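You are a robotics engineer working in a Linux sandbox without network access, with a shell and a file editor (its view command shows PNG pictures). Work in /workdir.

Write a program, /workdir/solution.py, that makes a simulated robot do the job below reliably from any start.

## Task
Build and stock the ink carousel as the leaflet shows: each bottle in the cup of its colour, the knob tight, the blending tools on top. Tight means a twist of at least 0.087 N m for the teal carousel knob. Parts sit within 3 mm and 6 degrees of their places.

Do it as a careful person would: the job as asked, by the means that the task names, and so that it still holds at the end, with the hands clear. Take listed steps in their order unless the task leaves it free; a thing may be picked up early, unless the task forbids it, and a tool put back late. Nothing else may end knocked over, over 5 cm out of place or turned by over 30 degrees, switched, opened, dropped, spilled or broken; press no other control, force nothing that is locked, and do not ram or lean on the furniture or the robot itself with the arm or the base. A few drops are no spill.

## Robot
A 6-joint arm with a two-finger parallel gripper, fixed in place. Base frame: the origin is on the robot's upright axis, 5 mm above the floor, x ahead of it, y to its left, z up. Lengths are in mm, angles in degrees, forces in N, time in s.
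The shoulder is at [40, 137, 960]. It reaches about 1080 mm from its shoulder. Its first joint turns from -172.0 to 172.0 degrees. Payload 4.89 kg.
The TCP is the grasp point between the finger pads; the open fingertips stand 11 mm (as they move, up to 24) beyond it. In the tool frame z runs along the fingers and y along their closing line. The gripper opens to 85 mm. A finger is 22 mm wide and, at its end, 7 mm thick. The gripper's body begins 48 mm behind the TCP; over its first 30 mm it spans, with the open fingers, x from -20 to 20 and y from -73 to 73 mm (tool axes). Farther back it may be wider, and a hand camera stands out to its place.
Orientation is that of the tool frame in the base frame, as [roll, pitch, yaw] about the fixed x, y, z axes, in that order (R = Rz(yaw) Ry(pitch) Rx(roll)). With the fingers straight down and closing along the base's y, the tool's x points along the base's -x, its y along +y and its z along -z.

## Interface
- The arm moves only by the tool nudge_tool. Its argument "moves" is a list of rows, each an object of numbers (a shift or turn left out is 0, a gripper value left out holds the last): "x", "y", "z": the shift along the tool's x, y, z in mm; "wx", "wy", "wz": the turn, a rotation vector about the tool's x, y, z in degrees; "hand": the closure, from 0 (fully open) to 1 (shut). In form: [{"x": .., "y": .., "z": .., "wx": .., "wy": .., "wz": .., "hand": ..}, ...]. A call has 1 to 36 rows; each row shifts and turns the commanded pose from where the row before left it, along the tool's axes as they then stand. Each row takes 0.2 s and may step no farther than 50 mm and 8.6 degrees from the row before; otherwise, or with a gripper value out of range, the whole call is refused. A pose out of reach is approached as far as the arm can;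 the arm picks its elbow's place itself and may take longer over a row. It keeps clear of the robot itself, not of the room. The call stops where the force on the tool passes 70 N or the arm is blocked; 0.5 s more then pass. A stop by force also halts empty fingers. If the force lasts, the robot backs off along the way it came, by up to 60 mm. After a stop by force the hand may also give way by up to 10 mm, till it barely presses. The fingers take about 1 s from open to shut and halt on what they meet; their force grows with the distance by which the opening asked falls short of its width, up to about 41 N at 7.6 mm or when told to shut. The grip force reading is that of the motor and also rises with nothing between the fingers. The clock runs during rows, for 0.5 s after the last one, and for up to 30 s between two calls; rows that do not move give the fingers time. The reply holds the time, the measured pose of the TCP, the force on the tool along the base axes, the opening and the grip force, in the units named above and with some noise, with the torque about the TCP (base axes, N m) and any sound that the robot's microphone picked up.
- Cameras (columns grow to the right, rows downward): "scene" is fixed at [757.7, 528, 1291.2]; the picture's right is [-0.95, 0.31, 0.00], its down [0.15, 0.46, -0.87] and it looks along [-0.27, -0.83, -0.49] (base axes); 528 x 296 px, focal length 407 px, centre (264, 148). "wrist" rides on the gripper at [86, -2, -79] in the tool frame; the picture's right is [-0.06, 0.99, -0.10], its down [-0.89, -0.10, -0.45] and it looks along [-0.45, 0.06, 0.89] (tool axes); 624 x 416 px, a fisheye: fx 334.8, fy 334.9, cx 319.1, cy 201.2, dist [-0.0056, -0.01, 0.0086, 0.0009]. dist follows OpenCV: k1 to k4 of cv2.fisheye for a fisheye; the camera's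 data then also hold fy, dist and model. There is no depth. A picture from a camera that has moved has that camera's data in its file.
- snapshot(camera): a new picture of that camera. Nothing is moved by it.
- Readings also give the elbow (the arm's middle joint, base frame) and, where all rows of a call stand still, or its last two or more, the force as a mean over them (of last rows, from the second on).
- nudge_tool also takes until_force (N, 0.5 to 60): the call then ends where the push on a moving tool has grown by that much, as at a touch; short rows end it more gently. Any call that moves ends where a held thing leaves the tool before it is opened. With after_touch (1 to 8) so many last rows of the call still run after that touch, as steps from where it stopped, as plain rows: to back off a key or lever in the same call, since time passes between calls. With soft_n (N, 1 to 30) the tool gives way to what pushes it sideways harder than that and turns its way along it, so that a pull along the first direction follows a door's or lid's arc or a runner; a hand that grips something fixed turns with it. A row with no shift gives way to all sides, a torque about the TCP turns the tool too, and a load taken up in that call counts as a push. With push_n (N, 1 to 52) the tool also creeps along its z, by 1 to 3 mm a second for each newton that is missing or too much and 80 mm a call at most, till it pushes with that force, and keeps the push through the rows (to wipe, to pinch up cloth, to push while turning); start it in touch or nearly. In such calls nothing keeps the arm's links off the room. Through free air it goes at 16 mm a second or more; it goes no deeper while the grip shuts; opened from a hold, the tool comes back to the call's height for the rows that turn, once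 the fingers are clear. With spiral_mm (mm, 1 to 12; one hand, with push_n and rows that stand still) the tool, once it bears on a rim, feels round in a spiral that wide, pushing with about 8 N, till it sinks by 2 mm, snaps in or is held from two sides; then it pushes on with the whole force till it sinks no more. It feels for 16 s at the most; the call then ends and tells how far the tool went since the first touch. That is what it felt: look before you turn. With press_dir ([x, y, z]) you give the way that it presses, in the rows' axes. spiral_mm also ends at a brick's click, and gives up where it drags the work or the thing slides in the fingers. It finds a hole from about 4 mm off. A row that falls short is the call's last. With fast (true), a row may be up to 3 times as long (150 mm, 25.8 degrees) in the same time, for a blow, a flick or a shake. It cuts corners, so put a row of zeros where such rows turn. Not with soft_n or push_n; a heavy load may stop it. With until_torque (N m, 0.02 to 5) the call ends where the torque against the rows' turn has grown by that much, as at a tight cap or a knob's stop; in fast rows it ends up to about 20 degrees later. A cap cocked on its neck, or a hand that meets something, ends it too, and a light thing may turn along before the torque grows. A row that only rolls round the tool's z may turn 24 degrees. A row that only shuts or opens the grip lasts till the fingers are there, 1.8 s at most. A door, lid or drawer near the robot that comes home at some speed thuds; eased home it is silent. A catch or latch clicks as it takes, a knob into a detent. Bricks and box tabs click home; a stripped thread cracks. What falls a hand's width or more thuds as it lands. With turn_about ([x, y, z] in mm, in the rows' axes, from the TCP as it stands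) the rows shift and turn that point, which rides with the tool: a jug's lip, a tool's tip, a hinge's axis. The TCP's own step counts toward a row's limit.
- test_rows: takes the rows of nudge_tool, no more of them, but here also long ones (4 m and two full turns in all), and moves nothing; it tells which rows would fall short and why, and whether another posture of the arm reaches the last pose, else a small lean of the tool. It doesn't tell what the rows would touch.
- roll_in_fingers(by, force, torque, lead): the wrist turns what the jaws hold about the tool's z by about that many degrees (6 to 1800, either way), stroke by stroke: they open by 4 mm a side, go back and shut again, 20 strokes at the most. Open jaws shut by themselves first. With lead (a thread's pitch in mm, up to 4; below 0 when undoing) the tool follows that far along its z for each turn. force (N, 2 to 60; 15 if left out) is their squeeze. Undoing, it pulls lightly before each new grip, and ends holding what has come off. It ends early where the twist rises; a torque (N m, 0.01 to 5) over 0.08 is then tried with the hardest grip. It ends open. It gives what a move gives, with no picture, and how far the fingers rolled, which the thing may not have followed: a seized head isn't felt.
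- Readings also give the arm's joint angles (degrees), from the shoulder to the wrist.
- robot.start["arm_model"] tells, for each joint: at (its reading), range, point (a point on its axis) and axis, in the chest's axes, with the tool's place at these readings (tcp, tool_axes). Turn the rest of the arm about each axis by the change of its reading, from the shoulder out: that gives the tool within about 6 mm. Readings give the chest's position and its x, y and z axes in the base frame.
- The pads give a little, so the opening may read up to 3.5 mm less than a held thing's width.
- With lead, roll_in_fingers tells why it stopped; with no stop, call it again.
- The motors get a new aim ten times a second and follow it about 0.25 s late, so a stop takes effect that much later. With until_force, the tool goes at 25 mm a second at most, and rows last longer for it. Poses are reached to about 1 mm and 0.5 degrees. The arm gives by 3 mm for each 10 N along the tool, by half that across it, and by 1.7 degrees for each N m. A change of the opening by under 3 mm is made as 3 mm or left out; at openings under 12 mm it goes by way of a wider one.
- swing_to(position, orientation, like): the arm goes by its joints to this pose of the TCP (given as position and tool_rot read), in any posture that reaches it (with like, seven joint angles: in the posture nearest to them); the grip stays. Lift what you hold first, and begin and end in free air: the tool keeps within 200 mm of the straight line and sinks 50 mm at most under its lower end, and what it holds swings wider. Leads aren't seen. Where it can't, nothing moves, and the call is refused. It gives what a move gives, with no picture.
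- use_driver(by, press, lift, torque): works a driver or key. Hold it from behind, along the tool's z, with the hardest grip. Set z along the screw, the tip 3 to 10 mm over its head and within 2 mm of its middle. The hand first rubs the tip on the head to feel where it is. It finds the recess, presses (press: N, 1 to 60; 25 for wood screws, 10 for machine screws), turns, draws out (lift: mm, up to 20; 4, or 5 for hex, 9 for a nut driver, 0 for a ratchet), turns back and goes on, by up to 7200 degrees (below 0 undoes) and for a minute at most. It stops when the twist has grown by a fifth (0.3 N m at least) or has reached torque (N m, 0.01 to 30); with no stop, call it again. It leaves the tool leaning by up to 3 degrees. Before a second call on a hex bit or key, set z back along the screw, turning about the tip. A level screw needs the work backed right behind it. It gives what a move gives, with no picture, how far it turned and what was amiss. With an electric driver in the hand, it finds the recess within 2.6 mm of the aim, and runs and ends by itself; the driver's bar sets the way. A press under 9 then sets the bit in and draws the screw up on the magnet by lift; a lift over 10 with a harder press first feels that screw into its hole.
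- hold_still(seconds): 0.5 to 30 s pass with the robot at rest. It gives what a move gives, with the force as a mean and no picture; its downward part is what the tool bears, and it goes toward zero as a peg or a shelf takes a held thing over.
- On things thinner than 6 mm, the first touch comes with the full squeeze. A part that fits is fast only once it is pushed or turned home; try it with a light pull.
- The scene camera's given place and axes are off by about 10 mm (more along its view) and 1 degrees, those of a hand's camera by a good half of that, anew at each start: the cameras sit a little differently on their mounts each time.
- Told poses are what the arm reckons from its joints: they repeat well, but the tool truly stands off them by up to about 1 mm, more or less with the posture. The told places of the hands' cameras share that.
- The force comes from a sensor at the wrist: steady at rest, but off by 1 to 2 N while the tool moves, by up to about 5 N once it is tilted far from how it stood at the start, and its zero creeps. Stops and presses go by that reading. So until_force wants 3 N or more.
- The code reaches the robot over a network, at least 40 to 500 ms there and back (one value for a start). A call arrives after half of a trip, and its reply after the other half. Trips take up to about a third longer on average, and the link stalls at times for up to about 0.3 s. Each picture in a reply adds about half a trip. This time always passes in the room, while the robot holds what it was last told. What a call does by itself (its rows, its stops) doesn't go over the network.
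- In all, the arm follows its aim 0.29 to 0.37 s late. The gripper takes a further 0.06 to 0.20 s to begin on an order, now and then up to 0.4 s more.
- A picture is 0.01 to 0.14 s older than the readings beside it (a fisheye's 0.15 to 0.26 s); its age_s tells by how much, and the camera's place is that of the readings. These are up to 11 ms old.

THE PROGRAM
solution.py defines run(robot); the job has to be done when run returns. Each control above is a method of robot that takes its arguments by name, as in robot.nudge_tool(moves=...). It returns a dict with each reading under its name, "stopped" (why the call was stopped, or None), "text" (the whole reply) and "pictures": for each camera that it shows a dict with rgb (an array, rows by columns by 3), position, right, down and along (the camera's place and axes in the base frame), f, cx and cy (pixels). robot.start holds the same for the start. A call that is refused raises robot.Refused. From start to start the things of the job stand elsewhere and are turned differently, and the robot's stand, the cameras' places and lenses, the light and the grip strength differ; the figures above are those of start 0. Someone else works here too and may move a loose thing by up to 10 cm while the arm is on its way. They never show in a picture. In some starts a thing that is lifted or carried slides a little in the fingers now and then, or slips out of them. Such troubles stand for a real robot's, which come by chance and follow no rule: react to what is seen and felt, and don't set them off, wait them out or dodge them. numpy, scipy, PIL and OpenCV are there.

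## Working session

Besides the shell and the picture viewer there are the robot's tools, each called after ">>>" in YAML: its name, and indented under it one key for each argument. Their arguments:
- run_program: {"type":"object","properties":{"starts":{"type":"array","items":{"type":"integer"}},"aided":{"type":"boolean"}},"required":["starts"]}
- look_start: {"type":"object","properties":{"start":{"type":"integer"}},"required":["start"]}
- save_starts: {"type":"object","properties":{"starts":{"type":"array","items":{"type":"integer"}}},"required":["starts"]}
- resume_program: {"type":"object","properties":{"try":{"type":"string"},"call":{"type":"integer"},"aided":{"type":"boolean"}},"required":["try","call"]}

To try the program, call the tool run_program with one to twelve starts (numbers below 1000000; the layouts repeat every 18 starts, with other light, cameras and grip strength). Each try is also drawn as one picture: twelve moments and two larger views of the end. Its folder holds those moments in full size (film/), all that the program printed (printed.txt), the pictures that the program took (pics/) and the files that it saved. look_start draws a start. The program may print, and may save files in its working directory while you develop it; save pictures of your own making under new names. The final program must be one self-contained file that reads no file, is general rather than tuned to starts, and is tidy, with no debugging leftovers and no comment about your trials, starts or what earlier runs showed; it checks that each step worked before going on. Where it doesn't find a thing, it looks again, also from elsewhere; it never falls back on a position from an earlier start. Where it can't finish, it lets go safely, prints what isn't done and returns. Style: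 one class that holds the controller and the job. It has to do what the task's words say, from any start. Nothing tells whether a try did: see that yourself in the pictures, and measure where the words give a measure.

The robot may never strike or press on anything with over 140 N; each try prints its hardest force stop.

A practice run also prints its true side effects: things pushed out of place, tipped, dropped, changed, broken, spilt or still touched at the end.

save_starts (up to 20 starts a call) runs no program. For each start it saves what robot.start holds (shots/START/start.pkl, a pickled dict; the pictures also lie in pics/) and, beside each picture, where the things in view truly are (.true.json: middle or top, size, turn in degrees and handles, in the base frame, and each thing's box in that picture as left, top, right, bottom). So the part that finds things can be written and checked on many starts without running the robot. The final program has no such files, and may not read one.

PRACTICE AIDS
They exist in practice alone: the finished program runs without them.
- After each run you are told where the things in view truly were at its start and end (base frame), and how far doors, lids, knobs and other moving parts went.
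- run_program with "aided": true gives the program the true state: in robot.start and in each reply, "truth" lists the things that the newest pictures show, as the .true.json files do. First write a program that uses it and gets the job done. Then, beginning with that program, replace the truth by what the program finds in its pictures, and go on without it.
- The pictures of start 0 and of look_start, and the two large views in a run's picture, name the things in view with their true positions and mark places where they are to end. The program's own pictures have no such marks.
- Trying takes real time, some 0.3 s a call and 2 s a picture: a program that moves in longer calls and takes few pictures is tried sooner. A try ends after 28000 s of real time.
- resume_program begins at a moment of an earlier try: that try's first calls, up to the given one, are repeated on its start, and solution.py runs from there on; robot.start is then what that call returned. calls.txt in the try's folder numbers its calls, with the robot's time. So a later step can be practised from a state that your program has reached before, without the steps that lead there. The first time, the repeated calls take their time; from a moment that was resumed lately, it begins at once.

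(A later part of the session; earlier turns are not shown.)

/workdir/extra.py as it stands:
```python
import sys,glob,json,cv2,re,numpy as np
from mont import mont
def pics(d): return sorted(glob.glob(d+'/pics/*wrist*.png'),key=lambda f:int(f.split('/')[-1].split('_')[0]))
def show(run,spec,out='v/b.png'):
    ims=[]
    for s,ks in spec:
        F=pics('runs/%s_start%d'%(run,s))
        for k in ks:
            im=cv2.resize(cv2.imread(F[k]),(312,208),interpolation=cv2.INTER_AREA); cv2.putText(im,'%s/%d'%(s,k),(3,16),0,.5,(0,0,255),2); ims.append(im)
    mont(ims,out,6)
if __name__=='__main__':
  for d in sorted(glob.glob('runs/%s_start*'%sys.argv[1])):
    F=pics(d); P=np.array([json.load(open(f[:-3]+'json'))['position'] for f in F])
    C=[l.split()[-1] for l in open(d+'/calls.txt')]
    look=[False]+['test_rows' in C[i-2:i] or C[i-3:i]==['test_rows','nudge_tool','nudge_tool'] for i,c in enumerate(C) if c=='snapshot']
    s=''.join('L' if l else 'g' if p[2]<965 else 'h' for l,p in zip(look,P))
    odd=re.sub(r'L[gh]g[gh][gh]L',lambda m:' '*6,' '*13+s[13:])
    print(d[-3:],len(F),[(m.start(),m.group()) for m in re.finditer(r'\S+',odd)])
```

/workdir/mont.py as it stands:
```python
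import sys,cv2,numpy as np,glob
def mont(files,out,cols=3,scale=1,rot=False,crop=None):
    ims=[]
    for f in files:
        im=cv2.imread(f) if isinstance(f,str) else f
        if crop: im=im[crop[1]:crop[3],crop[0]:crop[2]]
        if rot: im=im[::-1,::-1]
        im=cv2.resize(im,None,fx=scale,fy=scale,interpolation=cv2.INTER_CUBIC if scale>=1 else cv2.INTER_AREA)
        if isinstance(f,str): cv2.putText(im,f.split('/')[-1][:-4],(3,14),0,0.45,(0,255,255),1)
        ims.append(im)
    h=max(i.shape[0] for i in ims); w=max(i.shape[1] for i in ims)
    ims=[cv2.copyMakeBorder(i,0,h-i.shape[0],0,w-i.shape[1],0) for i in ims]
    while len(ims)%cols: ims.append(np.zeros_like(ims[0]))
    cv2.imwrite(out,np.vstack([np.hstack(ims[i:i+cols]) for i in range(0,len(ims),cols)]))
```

>>> run_program:
  starts: [144,145,146,147,148,149,150,151,152]

```text
start 144: the program ran to its end; ended at 1470 s after 738 calls; force stops 0; side effects: none; picture: runs/048_start144/film.png
truly, at the start (base frame, mm): carousel foot middle [524.0, -291.0, 816.0], turned 66.0 degrees; large carousel tray middle [286.0, -641.0, 752.0], turned -137.0 degrees; black spacer tube middle [636.0, -99.0, 764.0], turned -161.0 degrees; small carousel tray middle [365.0, -500.0, 748.0], turned -110.0 degrees; brass glide ring middle [635.0, -206.0, 739.0], turned -93.0 degrees; brass glide ring middle [396.0, -308.0, 739.0], turned -24.0 degrees; sealed red ink bottle middle [701.0, -134.0, 769.0], turned 41.0 degrees; sealed orange ink bottle middle [666.0, -47.0, 769.0], turned 0.0 degrees; sealed yellow ink bottle middle [469.0, -184.0, 769.0], turned 106.0 degrees; sealed green ink bottle middle [430.0, -826.0, 769.0], turned -140.0 degrees; sealed teal ink bottle middle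 [852.0, -212.0, 769.0], turned 62.0 degrees; sealed blue ink bottle middle [663.0, -294.0, 769.0], turned 109.0 degrees; sealed purple ink bottle middle [553.0, -52.0, 769.0], turned -92.0 degrees; sealed pink ink bottle middle [484.0, -92.0, 769.0], turned 34.0 degrees; sealed brown ink bottle middle [432.0, -666.0, 769.0], turned 32.0 degrees; sealed grey ink bottle middle [615.0, 28.0, 769.0], turned 164.0 degrees
truly, at the end (base frame, mm): carousel foot middle [523.0, -292.0, 816.0], turned 51.0 degrees; large carousel tray middle [523.0, -293.0, 775.0], turned -119.0 degrees; black spacer tube middle [523.0, -292.0, 822.0], turned 167.0 degrees; small carousel tray middle [523.0, -293.0, 873.0], turned -97.0 degrees; sealed red ink bottle middle [470.0, -263.0, 797.0], turned 8.0 degrees; sealed orange ink bottle middle [462.0, -300.0, 797.0], turned -30.0 degrees; sealed yellow ink bottle middle [478.0, -335.0, 797.0], turned 153.0 degrees; sealed green ink bottle middle [511.0, -355.0, 797.0], turned -65.0 degrees; sealed teal ink bottle middle [550.0, -349.0, 797.0], turned -11.0 degrees; sealed blue ink bottle middle [577.0, -324.0, 797.0], turned 81.0 degrees; sealed purple ink bottle middle [585.0, -286.0, 797.0], turned -119.0 degrees; sealed pink ink bottle middle [569.0, -251.0, 797.0], turned -24.0 degrees; sealed brown ink bottle middle [535.0, -232.0, 797.0], turned 76.0 degrees; sealed grey ink bottle middle [498.0, -237.0, 797.0], turned 64.0 degrees; wooden blending tool middle [492.0, -317.0, 900.0], turned 68.0 degrees; wooden blending tool middle [555.0, -268.0, 900.0], turned 124.0 degrees
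The knob is tight at 0.40 N m.
The carousel is built and stocked.

start 145: the program ran to its end; ended at 1384 s after 750 calls; force stops 0; side effects: none; picture: runs/048_start145/film.png
truly, at the start (base frame, mm): carousel foot middle [511.0, -488.0, 832.0], turned -131.0 degrees; large carousel tray middle [145.0, -703.0, 766.0], turned -114.0 degrees; black spacer tube middle [224.0, -802.0, 778.0], turned 14.0 degrees; small carousel tray middle [281.0, -596.0, 762.0], turned -110.0 degrees; brass glide ring middle [536.0, -164.0, 752.0], turned -30.0 degrees; brass glide ring middle [456.0, -312.0, 752.0], turned -137.0 degrees; sealed red ink bottle middle [648.0, -66.0, 783.0], turned 2.0 degrees; sealed orange ink bottle middle [716.0, -444.0, 783.0], turned -66.0 degrees; sealed yellow ink bottle middle [546.0, -221.0, 783.0], turned 167.0 degrees; sealed green ink bottle middle [483.0, -256.0, 783.0], turned -179.0 degrees; sealed teal ink bottle middle [598.0, -280.0, 783.0], turned 25.0 degrees; sealed blue ink bottle middle [318.0, -765.0, 783.0], turned 147.0 degrees; sealed purple ink bottle middle [638.0, -562.0, 783.0], turned 39.0 degrees; sealed pink ink bottle middle [369.0, -381.0, 783.0], turned 44.0 degrees; sealed brown ink bottle middle [286.0, -805.0, 783.0], turned 146.0 degrees; sealed grey ink bottle middle [752.0, -66.0, 783.0], turned 66.0 degrees
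truly, at the end (base frame, mm): carousel foot middle [511.0, -489.0, 832.0], turned -131.0 degrees; large carousel tray middle [511.0, -489.0, 790.0], turned -86.0 degrees; black spacer tube middle [511.0, -489.0, 837.0], turned 41.0 degrees; small carousel tray middle [511.0, -489.0, 890.0], turned -59.0 degrees; sealed red ink bottle middle [448.0, -493.0, 812.0], turned -32.0 degrees; sealed orange ink bottle middle [463.0, -530.0, 812.0], turned -33.0 degrees; sealed yellow ink bottle middle [496.0, -551.0, 812.0], turned 61.0 degrees; sealed green ink bottle middle [535.0, -549.0, 812.0], turned 122.0 degrees; sealed teal ink bottle middle [566.0, -523.0, 812.0], turned 10.0 degrees; sealed blue ink bottle middle [575.0, -485.0, 812.0], turned 178.0 degrees; sealed purple ink bottle middle [560.0, -448.0, 812.0], turned 81.0 degrees; sealed pink ink bottle middle [527.0, -427.0, 812.0], turned 47.0 degrees; sealed brown ink bottle middle [488.0, -430.0, 812.0], turned -130.0 degrees; sealed grey ink bottle middle [457.0, -455.0, 812.0], turned 15.0 degrees; wooden blending tool middle [520.0, -449.0, 918.0], turned 81.0 degrees; wooden blending tool middle [550.0, -498.0, 918.0], turned 87.0 degrees
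The knob is tight at 0.41 N m.
The carousel is built and stocked.

start 146: the program ran to its end; ended at 1264 s after 728 calls; force stops 0; side effects: none; picture: runs/048_start146/film.png
truly, at the start (base frame, mm): carousel foot middle [353.0, -559.0, 826.0], turned -132.0 degrees; large carousel tray middle [-10.0, -736.0, 761.0], turned -121.0 degrees; black spacer tube middle [451.0, -683.0, 774.0], turned 48.0 degrees; small carousel tray middle [156.0, -701.0, 757.0], turned -50.0 degrees; brass glide ring middle [390.0, -402.0, 748.0], turned 53.0 degrees; brass glide ring middle [499.0, -457.0, 748.0], turned 134.0 degrees; sealed red ink bottle middle [441.0, -342.0, 778.0], turned -12.0 degrees; sealed orange ink bottle middle [166.0, -507.0, 778.0], turned 152.0 degrees; sealed yellow ink bottle middle [147.0, -867.0, 778.0], turned 42.0 degrees; sealed green ink bottle middle [672.0, -281.0, 778.0], turned 22.0 degrees; sealed teal ink bottle middle [605.0, -500.0, 778.0], turned 22.0 degrees; sealed blue ink bottle middle [664.0, -466.0, 778.0], turned -142.0 degrees; sealed purple ink bottle middle [635.0, -640.0, 778.0], turned -78.0 degrees; sealed pink ink bottle middle [475.0, -529.0, 778.0], turned 96.0 degrees; sealed brown ink bottle middle [351.0, -771.0, 778.0], turned -142.0 degrees; sealed grey ink bottle middle [-11.0, -879.0, 778.0], turned 151.0 degrees
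truly, at the end (base frame, mm): carousel foot middle [352.0, -560.0, 826.0], turned -131.0 degrees; large carousel tray middle [352.0, -560.0, 785.0], turned -84.0 degrees; black spacer tube middle [352.0, -559.0, 831.0], turned 49.0 degrees; small carousel tray middle [352.0, -560.0, 882.0], turned -30.0 degrees; sealed red ink bottle middle [291.0, -566.0, 807.0], turned -4.0 degrees; sealed orange ink bottle middle [306.0, -601.0, 807.0], turned -129.0 degrees; sealed yellow ink bottle middle [339.0, -621.0, 807.0], turned -6.0 degrees; sealed green ink bottle middle [377.0, -616.0, 807.0], turned -45.0 degrees; sealed teal ink bottle middle [407.0, -591.0, 807.0], turned 11.0 degrees; sealed blue ink bottle middle [414.0, -554.0, 807.0], turned -146.0 degrees; sealed purple ink bottle middle [400.0, -518.0, 807.0], turned -32.0 degrees; sealed pink ink bottle middle [367.0, -498.0, 807.0], turned 92.0 degrees; sealed brown ink bottle middle [328.0, -502.0, 807.0], turned 161.0 degrees; sealed grey ink bottle middle [299.0, -528.0, 807.0], turned 177.0 degrees; wooden blending tool middle [363.0, -597.0, 910.0], turned 106.0 degrees; wooden blending tool middle [342.0, -521.0, 910.0], turned -11.0 degrees
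The knob is tight at 0.21 N m.
The carousel is built and stocked.

start 147: the program ran to its end; ended at 1522 s after 706 calls; force stops 0; side effects: none; picture: runs/048_start147/film.png
truly, at the start (base frame, mm): carousel foot middle [209.0, -607.0, 831.0], turned -151.0 degrees; large carousel tray middle [-15.0, -639.0, 765.0], turned -151.0 degrees; black spacer tube middle [392.0, -680.0, 777.0], turned 3.0 degrees; small carousel tray middle [-165.0, -736.0, 761.0], turned 137.0 degrees; brass glide ring middle [342.0, -345.0, 752.0], turned -60.0 degrees; brass glide ring middle [561.0, -494.0, 752.0], turned -61.0 degrees; sealed red ink bottle middle [365.0, -593.0, 782.0], turned -65.0 degrees; sealed orange ink bottle middle [37.0, -787.0, 782.0], turned -166.0 degrees; sealed yellow ink bottle middle [69.0, -952.0, 782.0], turned 167.0 degrees; sealed green ink bottle middle [274.0, -695.0, 782.0], turned 36.0 degrees; sealed teal ink bottle middle [250.0, -742.0, 782.0], turned -40.0 degrees; sealed blue ink bottle middle [484.0, -312.0, 782.0], turned -75.0 degrees; sealed purple ink bottle middle [104.0, -477.0, 782.0], turned -163.0 degrees; sealed pink ink bottle middle [146.0, -780.0, 782.0], turned 61.0 degrees; sealed brown ink bottle middle [374.0, -409.0, 782.0], turned 145.0 degrees; sealed grey ink bottle middle [193.0, -408.0, 782.0], turned -14.0 degrees
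truly, at the end (base frame, mm): carousel foot middle [209.0, -607.0, 831.0], turned -151.0 degrees; large carousel tray middle [209.0, -607.0, 789.0], turned -127.0 degrees; black spacer tube middle [210.0, -607.0, 836.0], turned -15.0 degrees; small carousel tray middle [209.0, -607.0, 888.0], turned -132.0 degrees; sealed red ink bottle middle [159.0, -569.0, 811.0], turned -74.0 degrees; sealed orange ink bottle middle [146.0, -606.0, 811.0], turned -123.0 degrees; sealed yellow ink bottle middle [158.0, -644.0, 811.0], turned -132.0 degrees; sealed green ink bottle middle [189.0, -667.0, 811.0], turned -28.0 degrees; sealed teal ink bottle middle [228.0, -668.0, 811.0], turned -61.0 degrees; sealed blue ink bottle middle [260.0, -645.0, 811.0], turned -109.0 degrees; sealed purple ink bottle middle [273.0, -607.0, 811.0], turned -118.0 degrees; sealed pink ink bottle middle [261.0, -571.0, 811.0], turned 60.0 degrees; sealed brown ink bottle middle [230.0, -547.0, 811.0], turned -176.0 degrees; sealed grey ink bottle middle [190.0, -547.0, 811.0], turned -33.0 degrees; wooden blending tool middle [207.0, -566.0, 916.0], turned -79.0 degrees; wooden blending tool middle [249.0, -605.0, 916.0], turned -14.0 degrees
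The knob is tight at 0.45 N m.
The carousel is built and stocked.

start 148: the program ran to its end; ended at 1301 s after 695 calls; force stops 0; side effects: none; picture: runs/048_start148/film.png
truly, at the start (base frame, mm): carousel foot middle [563.0, -390.0, 833.0], turned -135.0 degrees; large carousel tray middle [388.0, -548.0, 766.0], turned -98.0 degrees; black spacer tube middle [515.0, -678.0, 779.0], turned 137.0 degrees; small carousel tray middle [198.0, -672.0, 762.0], turned -56.0 degrees; brass glide ring middle [688.0, -179.0, 752.0], turned -87.0 degrees; brass glide ring middle [470.0, -315.0, 752.0], turned -112.0 degrees; sealed red ink bottle middle [340.0, -677.0, 784.0], turned -81.0 degrees; sealed orange ink bottle middle [569.0, -172.0, 784.0], turned -114.0 degrees; sealed yellow ink bottle middle [606.0, -590.0, 784.0], turned 63.0 degrees; sealed green ink bottle middle [659.0, -230.0, 784.0], turned 86.0 degrees; sealed teal ink bottle middle [751.0, -103.0, 784.0], turned -46.0 degrees; sealed blue ink bottle middle [434.0, -679.0, 784.0], turned 88.0 degrees; sealed purple ink bottle middle [695.0, -381.0, 784.0], turned 104.0 degrees; sealed pink ink bottle middle [665.0, -311.0, 784.0], turned 52.0 degrees; sealed brown ink bottle middle [398.0, -864.0, 784.0], turned 110.0 degrees; sealed grey ink bottle middle [529.0, -626.0, 784.0], turned -153.0 degrees
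truly, at the end (base frame, mm): carousel foot middle [564.0, -390.0, 833.0], turned -136.0 degrees; large carousel tray middle [564.0, -390.0, 790.0], turned -83.0 degrees; black spacer tube middle [563.0, -390.0, 839.0], turned 145.0 degrees; small carousel tray middle [564.0, -390.0, 893.0], turned -21.0 degrees; sealed red ink bottle middle [499.0, -397.0, 813.0], turned -45.0 degrees; sealed orange ink bottle middle [517.0, -434.0, 813.0], turned -88.0 degrees; sealed yellow ink bottle middle [552.0, -454.0, 813.0], turned 143.0 degrees; sealed green ink bottle middle [592.0, -448.0, 813.0], turned 21.0 degrees; sealed teal ink bottle middle [621.0, -420.0, 813.0], turned -93.0 degrees; sealed blue ink bottle middle [629.0, -381.0, 813.0], turned 114.0 degrees; sealed purple ink bottle middle [611.0, -344.0, 813.0], turned 140.0 degrees; sealed pink ink bottle middle [576.0, -325.0, 813.0], turned 42.0 degrees; sealed brown ink bottle middle [536.0, -330.0, 813.0], turned -161.0 degrees; sealed grey ink bottle middle [506.0, -359.0, 813.0], turned -153.0 degrees; wooden blending tool middle [547.0, -352.0, 921.0], turned 27.0 degrees; wooden blending tool middle [526.0, -408.0, 921.0], turned 48.0 degrees
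The knob is tight at 0.26 N m.
The carousel is built and stocked.

start 149: the program ran to its end; ended at 1442 s after 764 calls; force stops 0; side effects: none; picture: runs/048_start149/film.png
truly, at the start (base frame, mm): carousel foot middle [503.0, -434.0, 825.0], turned -150.0 degrees; large carousel tray middle [127.0, -687.0, 759.0], turned -152.0 degrees; black spacer tube middle [383.0, -327.0, 772.0], turned -52.0 degrees; small carousel tray middle [280.0, -633.0, 755.0], turned -141.0 degrees; brass glide ring middle [795.0, -244.0, 746.0], turned -94.0 degrees; brass glide ring middle [353.0, -387.0, 746.0], turned -73.0 degrees; sealed red ink bottle middle [169.0, -849.0, 777.0], turned 50.0 degrees; sealed orange ink bottle middle [485.0, -289.0, 777.0], turned 18.0 degrees; sealed yellow ink bottle middle [724.0, -425.0, 777.0], turned 149.0 degrees; sealed green ink bottle middle [456.0, -651.0, 777.0], turned 62.0 degrees; sealed teal ink bottle middle [638.0, -553.0, 777.0], turned -148.0 degrees; sealed blue ink bottle middle [598.0, -406.0, 777.0], turned -36.0 degrees; sealed purple ink bottle middle [590.0, -319.0, 777.0], turned 158.0 degrees; sealed pink ink bottle middle [685.0, -289.0, 777.0], turned -68.0 degrees; sealed brown ink bottle middle [728.0, -307.0, 777.0], turned -112.0 degrees; sealed grey ink bottle middle [450.0, -706.0, 777.0], turned 32.0 degrees
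truly, at the end (base frame, mm): carousel foot middle [503.0, -431.0, 825.0], turned -151.0 degrees; large carousel tray middle [504.0, -430.0, 783.0], turned -110.0 degrees; black spacer tube middle [504.0, -431.0, 831.0], turned -34.0 degrees; small carousel tray middle [504.0, -431.0, 884.0], turned -116.0 degrees; sealed red ink bottle middle [444.0, -408.0, 806.0], turned 75.0 degrees; sealed orange ink bottle middle [442.0, -448.0, 806.0], turned 26.0 degrees; sealed yellow ink bottle middle [464.0, -481.0, 806.0], turned -167.0 degrees; sealed green ink bottle middle [501.0, -495.0, 806.0], turned 6.0 degrees; sealed teal ink bottle middle [540.0, -484.0, 806.0], turned 172.0 degrees; sealed blue ink bottle middle [565.0, -453.0, 806.0], turned -44.0 degrees; sealed purple ink bottle middle [566.0, -413.0, 806.0], turned 164.0 degrees; sealed pink ink bottle middle [544.0, -379.0, 806.0], turned -107.0 degrees; sealed brown ink bottle middle [506.0, -366.0, 806.0], turned -94.0 degrees; sealed grey ink bottle middle [468.0, -377.0, 806.0], turned 13.0 degrees; wooden blending tool middle [518.0, -470.0, 912.0], turned 152.0 degrees; wooden blending tool middle [489.0, -392.0, 912.0], turned -53.0 degrees
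The knob is tight at 0.22 N m.
The carousel is built and stocked.

start 150: the program ran to its end; ended at 1536 s after 818 calls; force stops 0; side effects: none; picture: runs/048_start150/film.png
truly, at the start (base frame, mm): carousel foot middle [555.0, -466.0, 818.0], turned -117.0 degrees; large carousel tray middle [352.0, -565.0, 751.0], turned -94.0 degrees; black spacer tube middle [386.0, -391.0, 764.0], turned -97.0 degrees; small carousel tray middle [286.0, -755.0, 747.0], turned -24.0 degrees; brass glide ring middle [650.0, -523.0, 738.0], turned -135.0 degrees; brass glide ring middle [574.0, -200.0, 738.0], turned 34.0 degrees; sealed red ink bottle middle [642.0, -158.0, 769.0], turned 3.0 degrees; sealed orange ink bottle middle [600.0, -360.0, 769.0], turned 140.0 degrees; sealed yellow ink bottle middle [495.0, -698.0, 769.0], turned 47.0 degrees; sealed green ink bottle middle [844.0, -317.0, 769.0], turned 52.0 degrees; sealed teal ink bottle middle [665.0, -344.0, 769.0], turned 95.0 degrees; sealed blue ink bottle middle [903.0, -370.0, 769.0], turned -8.0 degrees; sealed purple ink bottle middle [454.0, -348.0, 769.0], turned 49.0 degrees; sealed pink ink bottle middle [456.0, -711.0, 769.0], turned 133.0 degrees; sealed brown ink bottle middle [408.0, -882.0, 769.0], turned 55.0 degrees; sealed grey ink bottle middle [609.0, -566.0, 769.0], turned -91.0 degrees
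truly, at the end (base frame, mm): carousel foot middle [556.0, -466.0, 818.0], turned -120.0 degrees; large carousel tray middle [556.0, -467.0, 776.0], turned -80.0 degrees; black spacer tube middle [556.0, -466.0, 823.0], turned -91.0 degrees; small carousel tray middle [556.0, -466.0, 876.0], turned 1.0 degrees; sealed red ink bottle middle [493.0, -476.0, 798.0], turned -15.0 degrees; sealed orange ink bottle middle [511.0, -513.0, 798.0], turned -145.0 degrees; sealed yellow ink bottle middle [546.0, -530.0, 798.0], turned -27.0 degrees; sealed green ink bottle middle [586.0, -524.0, 798.0], turned -21.0 degrees; sealed teal ink bottle middle [614.0, -495.0, 798.0], turned 76.0 degrees; sealed blue ink bottle middle [620.0, -457.0, 798.0], turned -79.0 degrees; sealed purple ink bottle middle [601.0, -420.0, 798.0], turned 96.0 degrees; sealed pink ink bottle middle [565.0, -403.0, 798.0], turned 149.0 degrees; sealed brown ink bottle middle [527.0, -409.0, 798.0], turned 145.0 degrees; sealed grey ink bottle middle [499.0, -438.0, 798.0], turned -108.0 degrees; wooden blending tool middle [527.0, -495.0, 904.0], turned 102.0 degrees; wooden blending tool middle [526.0, -438.0, 904.0], turned 66.0 degrees
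The knob is tight at 0.35 N m.
The carousel is built and stocked.

start 151: the program ran to its end; ended at 1847 s after 978 calls; force stops 0; side effects: none; picture: runs/048_start151/film.png
truly, at the start (base frame, mm): carousel foot middle [375.0, -582.0, 830.0], turned -134.0 degrees; large carousel tray middle [11.0, -774.0, 764.0], turned -128.0 degrees; black spacer tube middle [414.0, -673.0, 777.0], turned 161.0 degrees; small carousel tray middle [162.0, -625.0, 760.0], turned -128.0 degrees; brass glide ring middle [584.0, -439.0, 751.0], turned 154.0 degrees; brass glide ring middle [281.0, -436.0, 751.0], turned -119.0 degrees; sealed red ink bottle middle [187.0, -928.0, 782.0], turned -64.0 degrees; sealed orange ink bottle middle [643.0, -567.0, 782.0], turned 67.0 degrees; sealed yellow ink bottle middle [611.0, -602.0, 782.0], turned 26.0 degrees; sealed green ink bottle middle [580.0, -313.0, 782.0], turned 119.0 degrees; sealed teal ink bottle middle [469.0, -459.0, 782.0], turned 57.0 degrees; sealed blue ink bottle middle [790.0, -317.0, 782.0], turned -64.0 degrees; sealed purple ink bottle middle [571.0, -365.0, 782.0], turned 101.0 degrees; sealed pink ink bottle middle [313.0, -512.0, 782.0], turned 174.0 degrees; sealed brown ink bottle middle [360.0, -717.0, 782.0], turned 61.0 degrees; sealed grey ink bottle middle [686.0, -500.0, 782.0], turned -59.0 degrees
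truly, at the end (base frame, mm): carousel foot middle [375.0, -582.0, 830.0], turned -134.0 degrees; large carousel tray middle [375.0, -582.0, 788.0], turned -94.0 degrees; black spacer tube middle [375.0, -582.0, 836.0], turned -87.0 degrees; small carousel tray middle [375.0, -582.0, 888.0], turned -113.0 degrees; sealed red ink bottle middle [312.0, -578.0, 811.0], turned -50.0 degrees; sealed orange ink bottle middle [322.0, -616.0, 811.0], turned 100.0 degrees; sealed yellow ink bottle middle [352.0, -641.0, 811.0], turned -70.0 degrees; sealed green ink bottle middle [391.0, -643.0, 811.0], turned 54.0 degrees; sealed teal ink bottle middle [425.0, -623.0, 811.0], turned 44.0 degrees; sealed blue ink bottle middle [439.0, -586.0, 811.0], turned -84.0 degrees; sealed purple ink bottle middle [429.0, -548.0, 811.0], turned 10.0 degrees; sealed pink ink bottle middle [400.0, -523.0, 811.0], turned -172.0 degrees; sealed brown ink bottle middle [360.0, -520.0, 811.0], turned 137.0 degrees; sealed grey ink bottle middle [327.0, -541.0, 811.0], turned -90.0 degrees; wooden blending tool middle [360.0, -545.0, 916.0], turned -136.0 degrees; wooden blending tool middle [390.0, -621.0, 916.0], turned 150.0 degrees
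The knob is tight at 0.51 N m.
The carousel is built and stocked.

start 152: the program ran to its end; ended at 1501 s after 690 calls; force stops 0; side effects: none; picture: runs/048_start152/film.png
truly, at the start (base frame, mm): carousel foot middle [636.0, -437.0, 819.0], turned -134.0 degrees; large carousel tray middle [343.0, -672.0, 751.0], turned -91.0 degrees; black spacer tube middle [403.0, -784.0, 764.0], turned -48.0 degrees; small carousel tray middle [481.0, -575.0, 747.0], turned -130.0 degrees; brass glide ring middle [789.0, -39.0, 738.0], turned -16.0 degrees; brass glide ring middle [913.0, -163.0, 738.0], turned -108.0 degrees; sealed red ink bottle middle [749.0, -284.0, 769.0], turned 121.0 degrees; sealed orange ink bottle middle [639.0, -60.0, 769.0], turned -165.0 degrees; sealed yellow ink bottle middle [599.0, -78.0, 769.0], turned 25.0 degrees; sealed green ink bottle middle [902.0, -223.0, 769.0], turned -24.0 degrees; sealed teal ink bottle middle [570.0, -690.0, 769.0], turned 39.0 degrees; sealed blue ink bottle middle [825.0, -377.0, 769.0], turned 166.0 degrees; sealed purple ink bottle middle [685.0, 15.0, 769.0], turned -45.0 degrees; sealed pink ink bottle middle [772.0, -324.0, 769.0], turned -135.0 degrees; sealed brown ink bottle middle [527.0, -895.0, 769.0], turned 96.0 degrees; sealed grey ink bottle middle [679.0, -176.0, 769.0], turned 65.0 degrees
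truly, at the end (base frame, mm): carousel foot middle [636.0, -437.0, 819.0], turned -134.0 degrees; large carousel tray middle [636.0, -437.0, 776.0], turned -59.0 degrees; black spacer tube middle [636.0, -437.0, 825.0], turned -21.0 degrees; small carousel tray middle [636.0, -437.0, 878.0], turned -118.0 degrees; sealed red ink bottle middle [580.0, -470.0, 799.0], turned 135.0 degrees; sealed orange ink bottle middle [611.0, -498.0, 799.0], turned -135.0 degrees; sealed yellow ink bottle middle [651.0, -501.0, 799.0], turned -69.0 degrees; sealed green ink bottle middle [686.0, -479.0, 799.0], turned -71.0 degrees; sealed teal ink bottle middle [702.0, -442.0, 799.0], turned 63.0 degrees; sealed blue ink bottle middle [693.0, -403.0, 799.0], turned 179.0 degrees; sealed purple ink bottle middle [662.0, -377.0, 799.0], turned -23.0 degrees; sealed pink ink bottle middle [622.0, -372.0, 799.0], turned -143.0 degrees; sealed brown ink bottle middle [587.0, -394.0, 799.0], turned 48.0 degrees; sealed grey ink bottle middle [571.0, -431.0, 799.0], turned 42.0 degrees; wooden blending tool middle [676.0, -425.0, 907.0], turned 2.0 degrees; wooden blending tool middle [625.0, -398.0, 907.0], turned 95.0 degrees
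The knob is tight at 0.21 N m.
The carousel is built and stocked.
```

```bash
cd /workdir && python ends.py 048 && python extra.py 048; cat ends.py
```

```text
144 144 [(13, 'L'), (98, 'LLL'), (113, 'LLLL'), (141, 'LLL')]
145 147 [(13, 'L'), (98, 'LLLLggLLLL'), (144, 'LLL')]
146 141 [(13, 'L'), (98, 'LLLLgghhhL'), (138, 'LLL')]
147 140 [(13, 'L'), (98, 'LLL'), (137, 'LLL')]
148 141 [(13, 'L'), (92, 'LgghhhLLLL'), (138, 'LLL')]
149 146 [(13, 'L'), (20, 'L'), (27, 'gghhL'), (104, 'LLL'), (143, 'LLL')]
150 164 [(13, 'L'), (26, 'LgghLLLLLL'), (114, 'LLL'), (147, 'LgghLLLL'), (161, 'LLL')]
151 185 [(13, 'L'), (20, 'L'), (27, 'LLL'), (36, 'gghhL'), (47, 'LgghLLLL'), (109, 'LLLLLgLLLLLLLL'), (135, 'LgghhhLLLLLgghhhL'), (182, 'LLL')]
152 141 [(13, 'L'), (98, 'LLL'), (137, 'LLLL')]
import sys,glob,cv2,numpy as np
from mont import mont
ims=[]
for d in sorted(glob.glob('runs/%s_start*'%sys.argv[1])):
    F=sorted(glob.glob(d+'/pics/*wrist*.png'),key=lambda f:int(f.split('/')[-1].split('_')[0]))
    for f in ((F[-3],F[-1]) if len(F)>3 else ()):
        im=cv2.imread(f)[20:310,170:470].copy(); cv2.putText(im,d.split('start')[1],(3,18),0,.6,(0,0,255),2); ims.append(im)
mont(ims,'v/a.png',6)
```

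View /workdir/v/a.png

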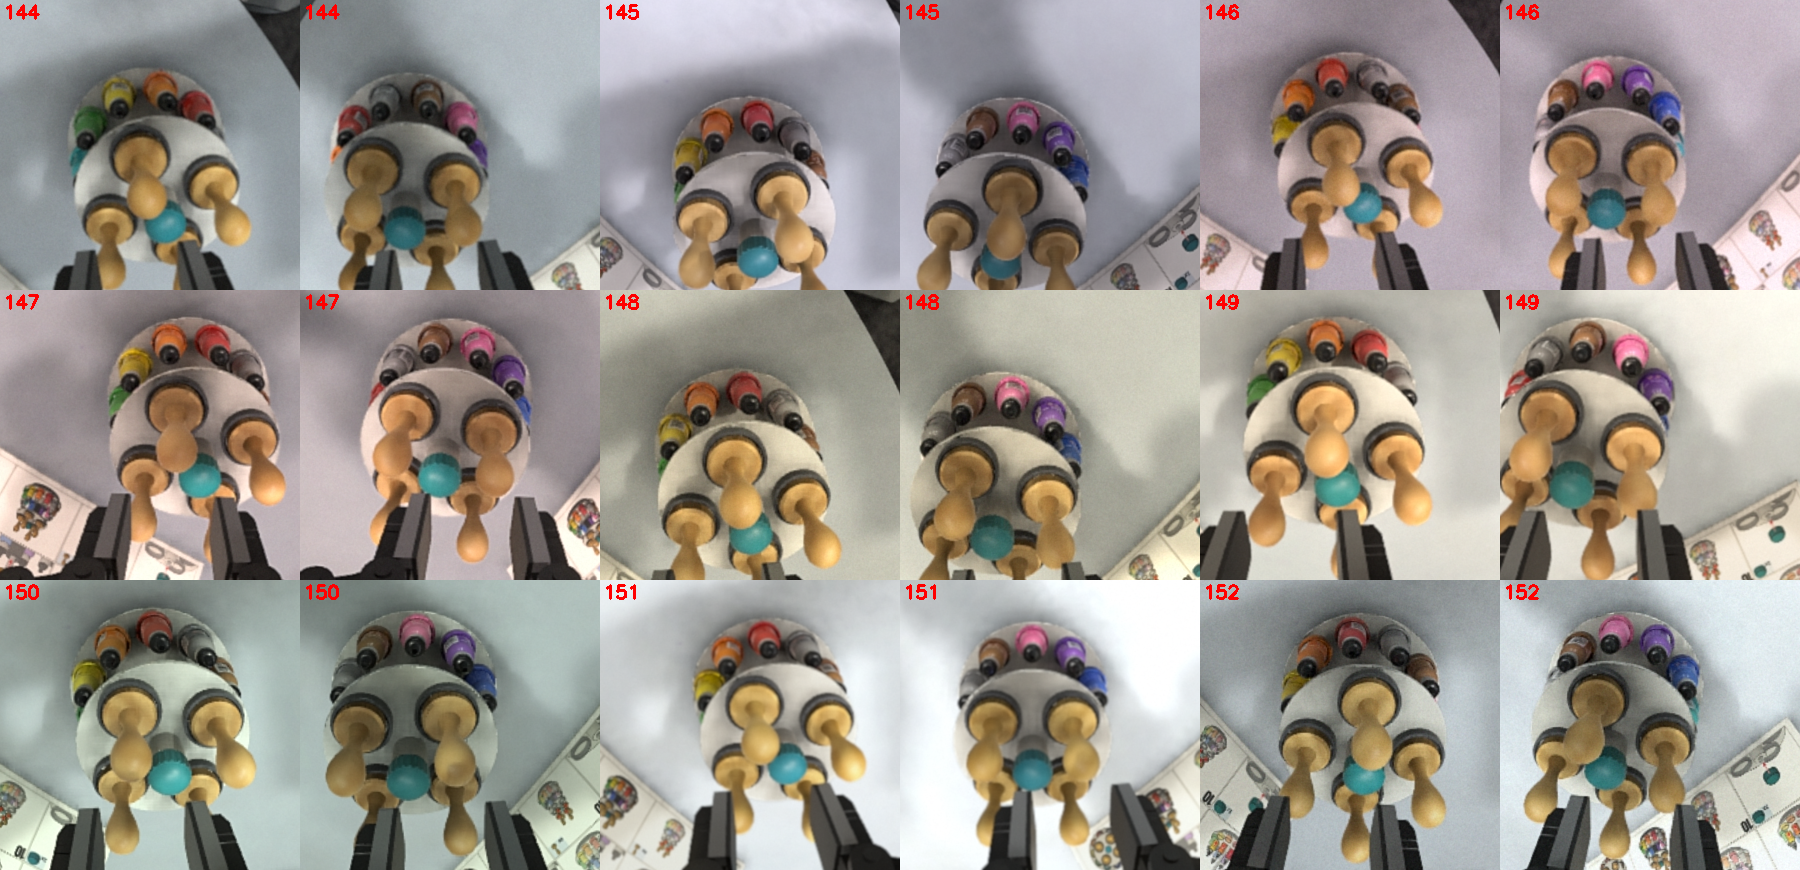

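```bash
cd /workdir && cat extra.py && python -c "
from extra import show
show('048',[(145,[98,99,100,101,102,103,104,105]),(146,[98,99,100,101,102,103,104,107]),(148,[91,92,93,94,95,96,97,98])])"
```

```text
import sys,glob,json,cv2,re,numpy as np
from mont import mont
def pics(d): return sorted(glob.glob(d+'/pics/*wrist*.png'),key=lambda f:int(f.split('/')[-1].split('_')[0]))
def show(run,spec,out='v/b.png'):
    ims=[]
    for s,ks in spec:
        F=pics('runs/%s_start%d'%(run,s))
        for k in ks:
            im=cv2.resize(cv2.imread(F[k]),(312,208),interpolation=cv2.INTER_AREA); cv2.putText(im,'%s/%d'%(s,k),(3,16),0,.5,(0,0,255),2); ims.append(im)
    mont(ims,out,6)
if __name__=='__main__':
  for d in sorted(glob.glob('runs/%s_start*'%sys.argv[1])):
    F=pics(d); P=np.array([json.load(open(f[:-3]+'json'))['position'] for f in F])
    C=[l.split()[-1] for l in open(d+'/calls.txt')]
    look=[False]+['test_rows' in C[i-2:i] or C[i-3:i]==['test_rows','nudge_tool','nudge_tool'] for i,c in enumerate(C) if c=='snapshot']
    s=''.join('L' if l else 'g' if p[2]<965 else 'h' for l,p in zip(look,P))
    odd=re.sub(r'L[gh]g[gh][gh]L',lambda m:' '*6,' '*13+s[13:])
    print(d[-3:],len(F),[(m.start(),m.group()) for m in re.finditer(r'\S+',odd)])
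```

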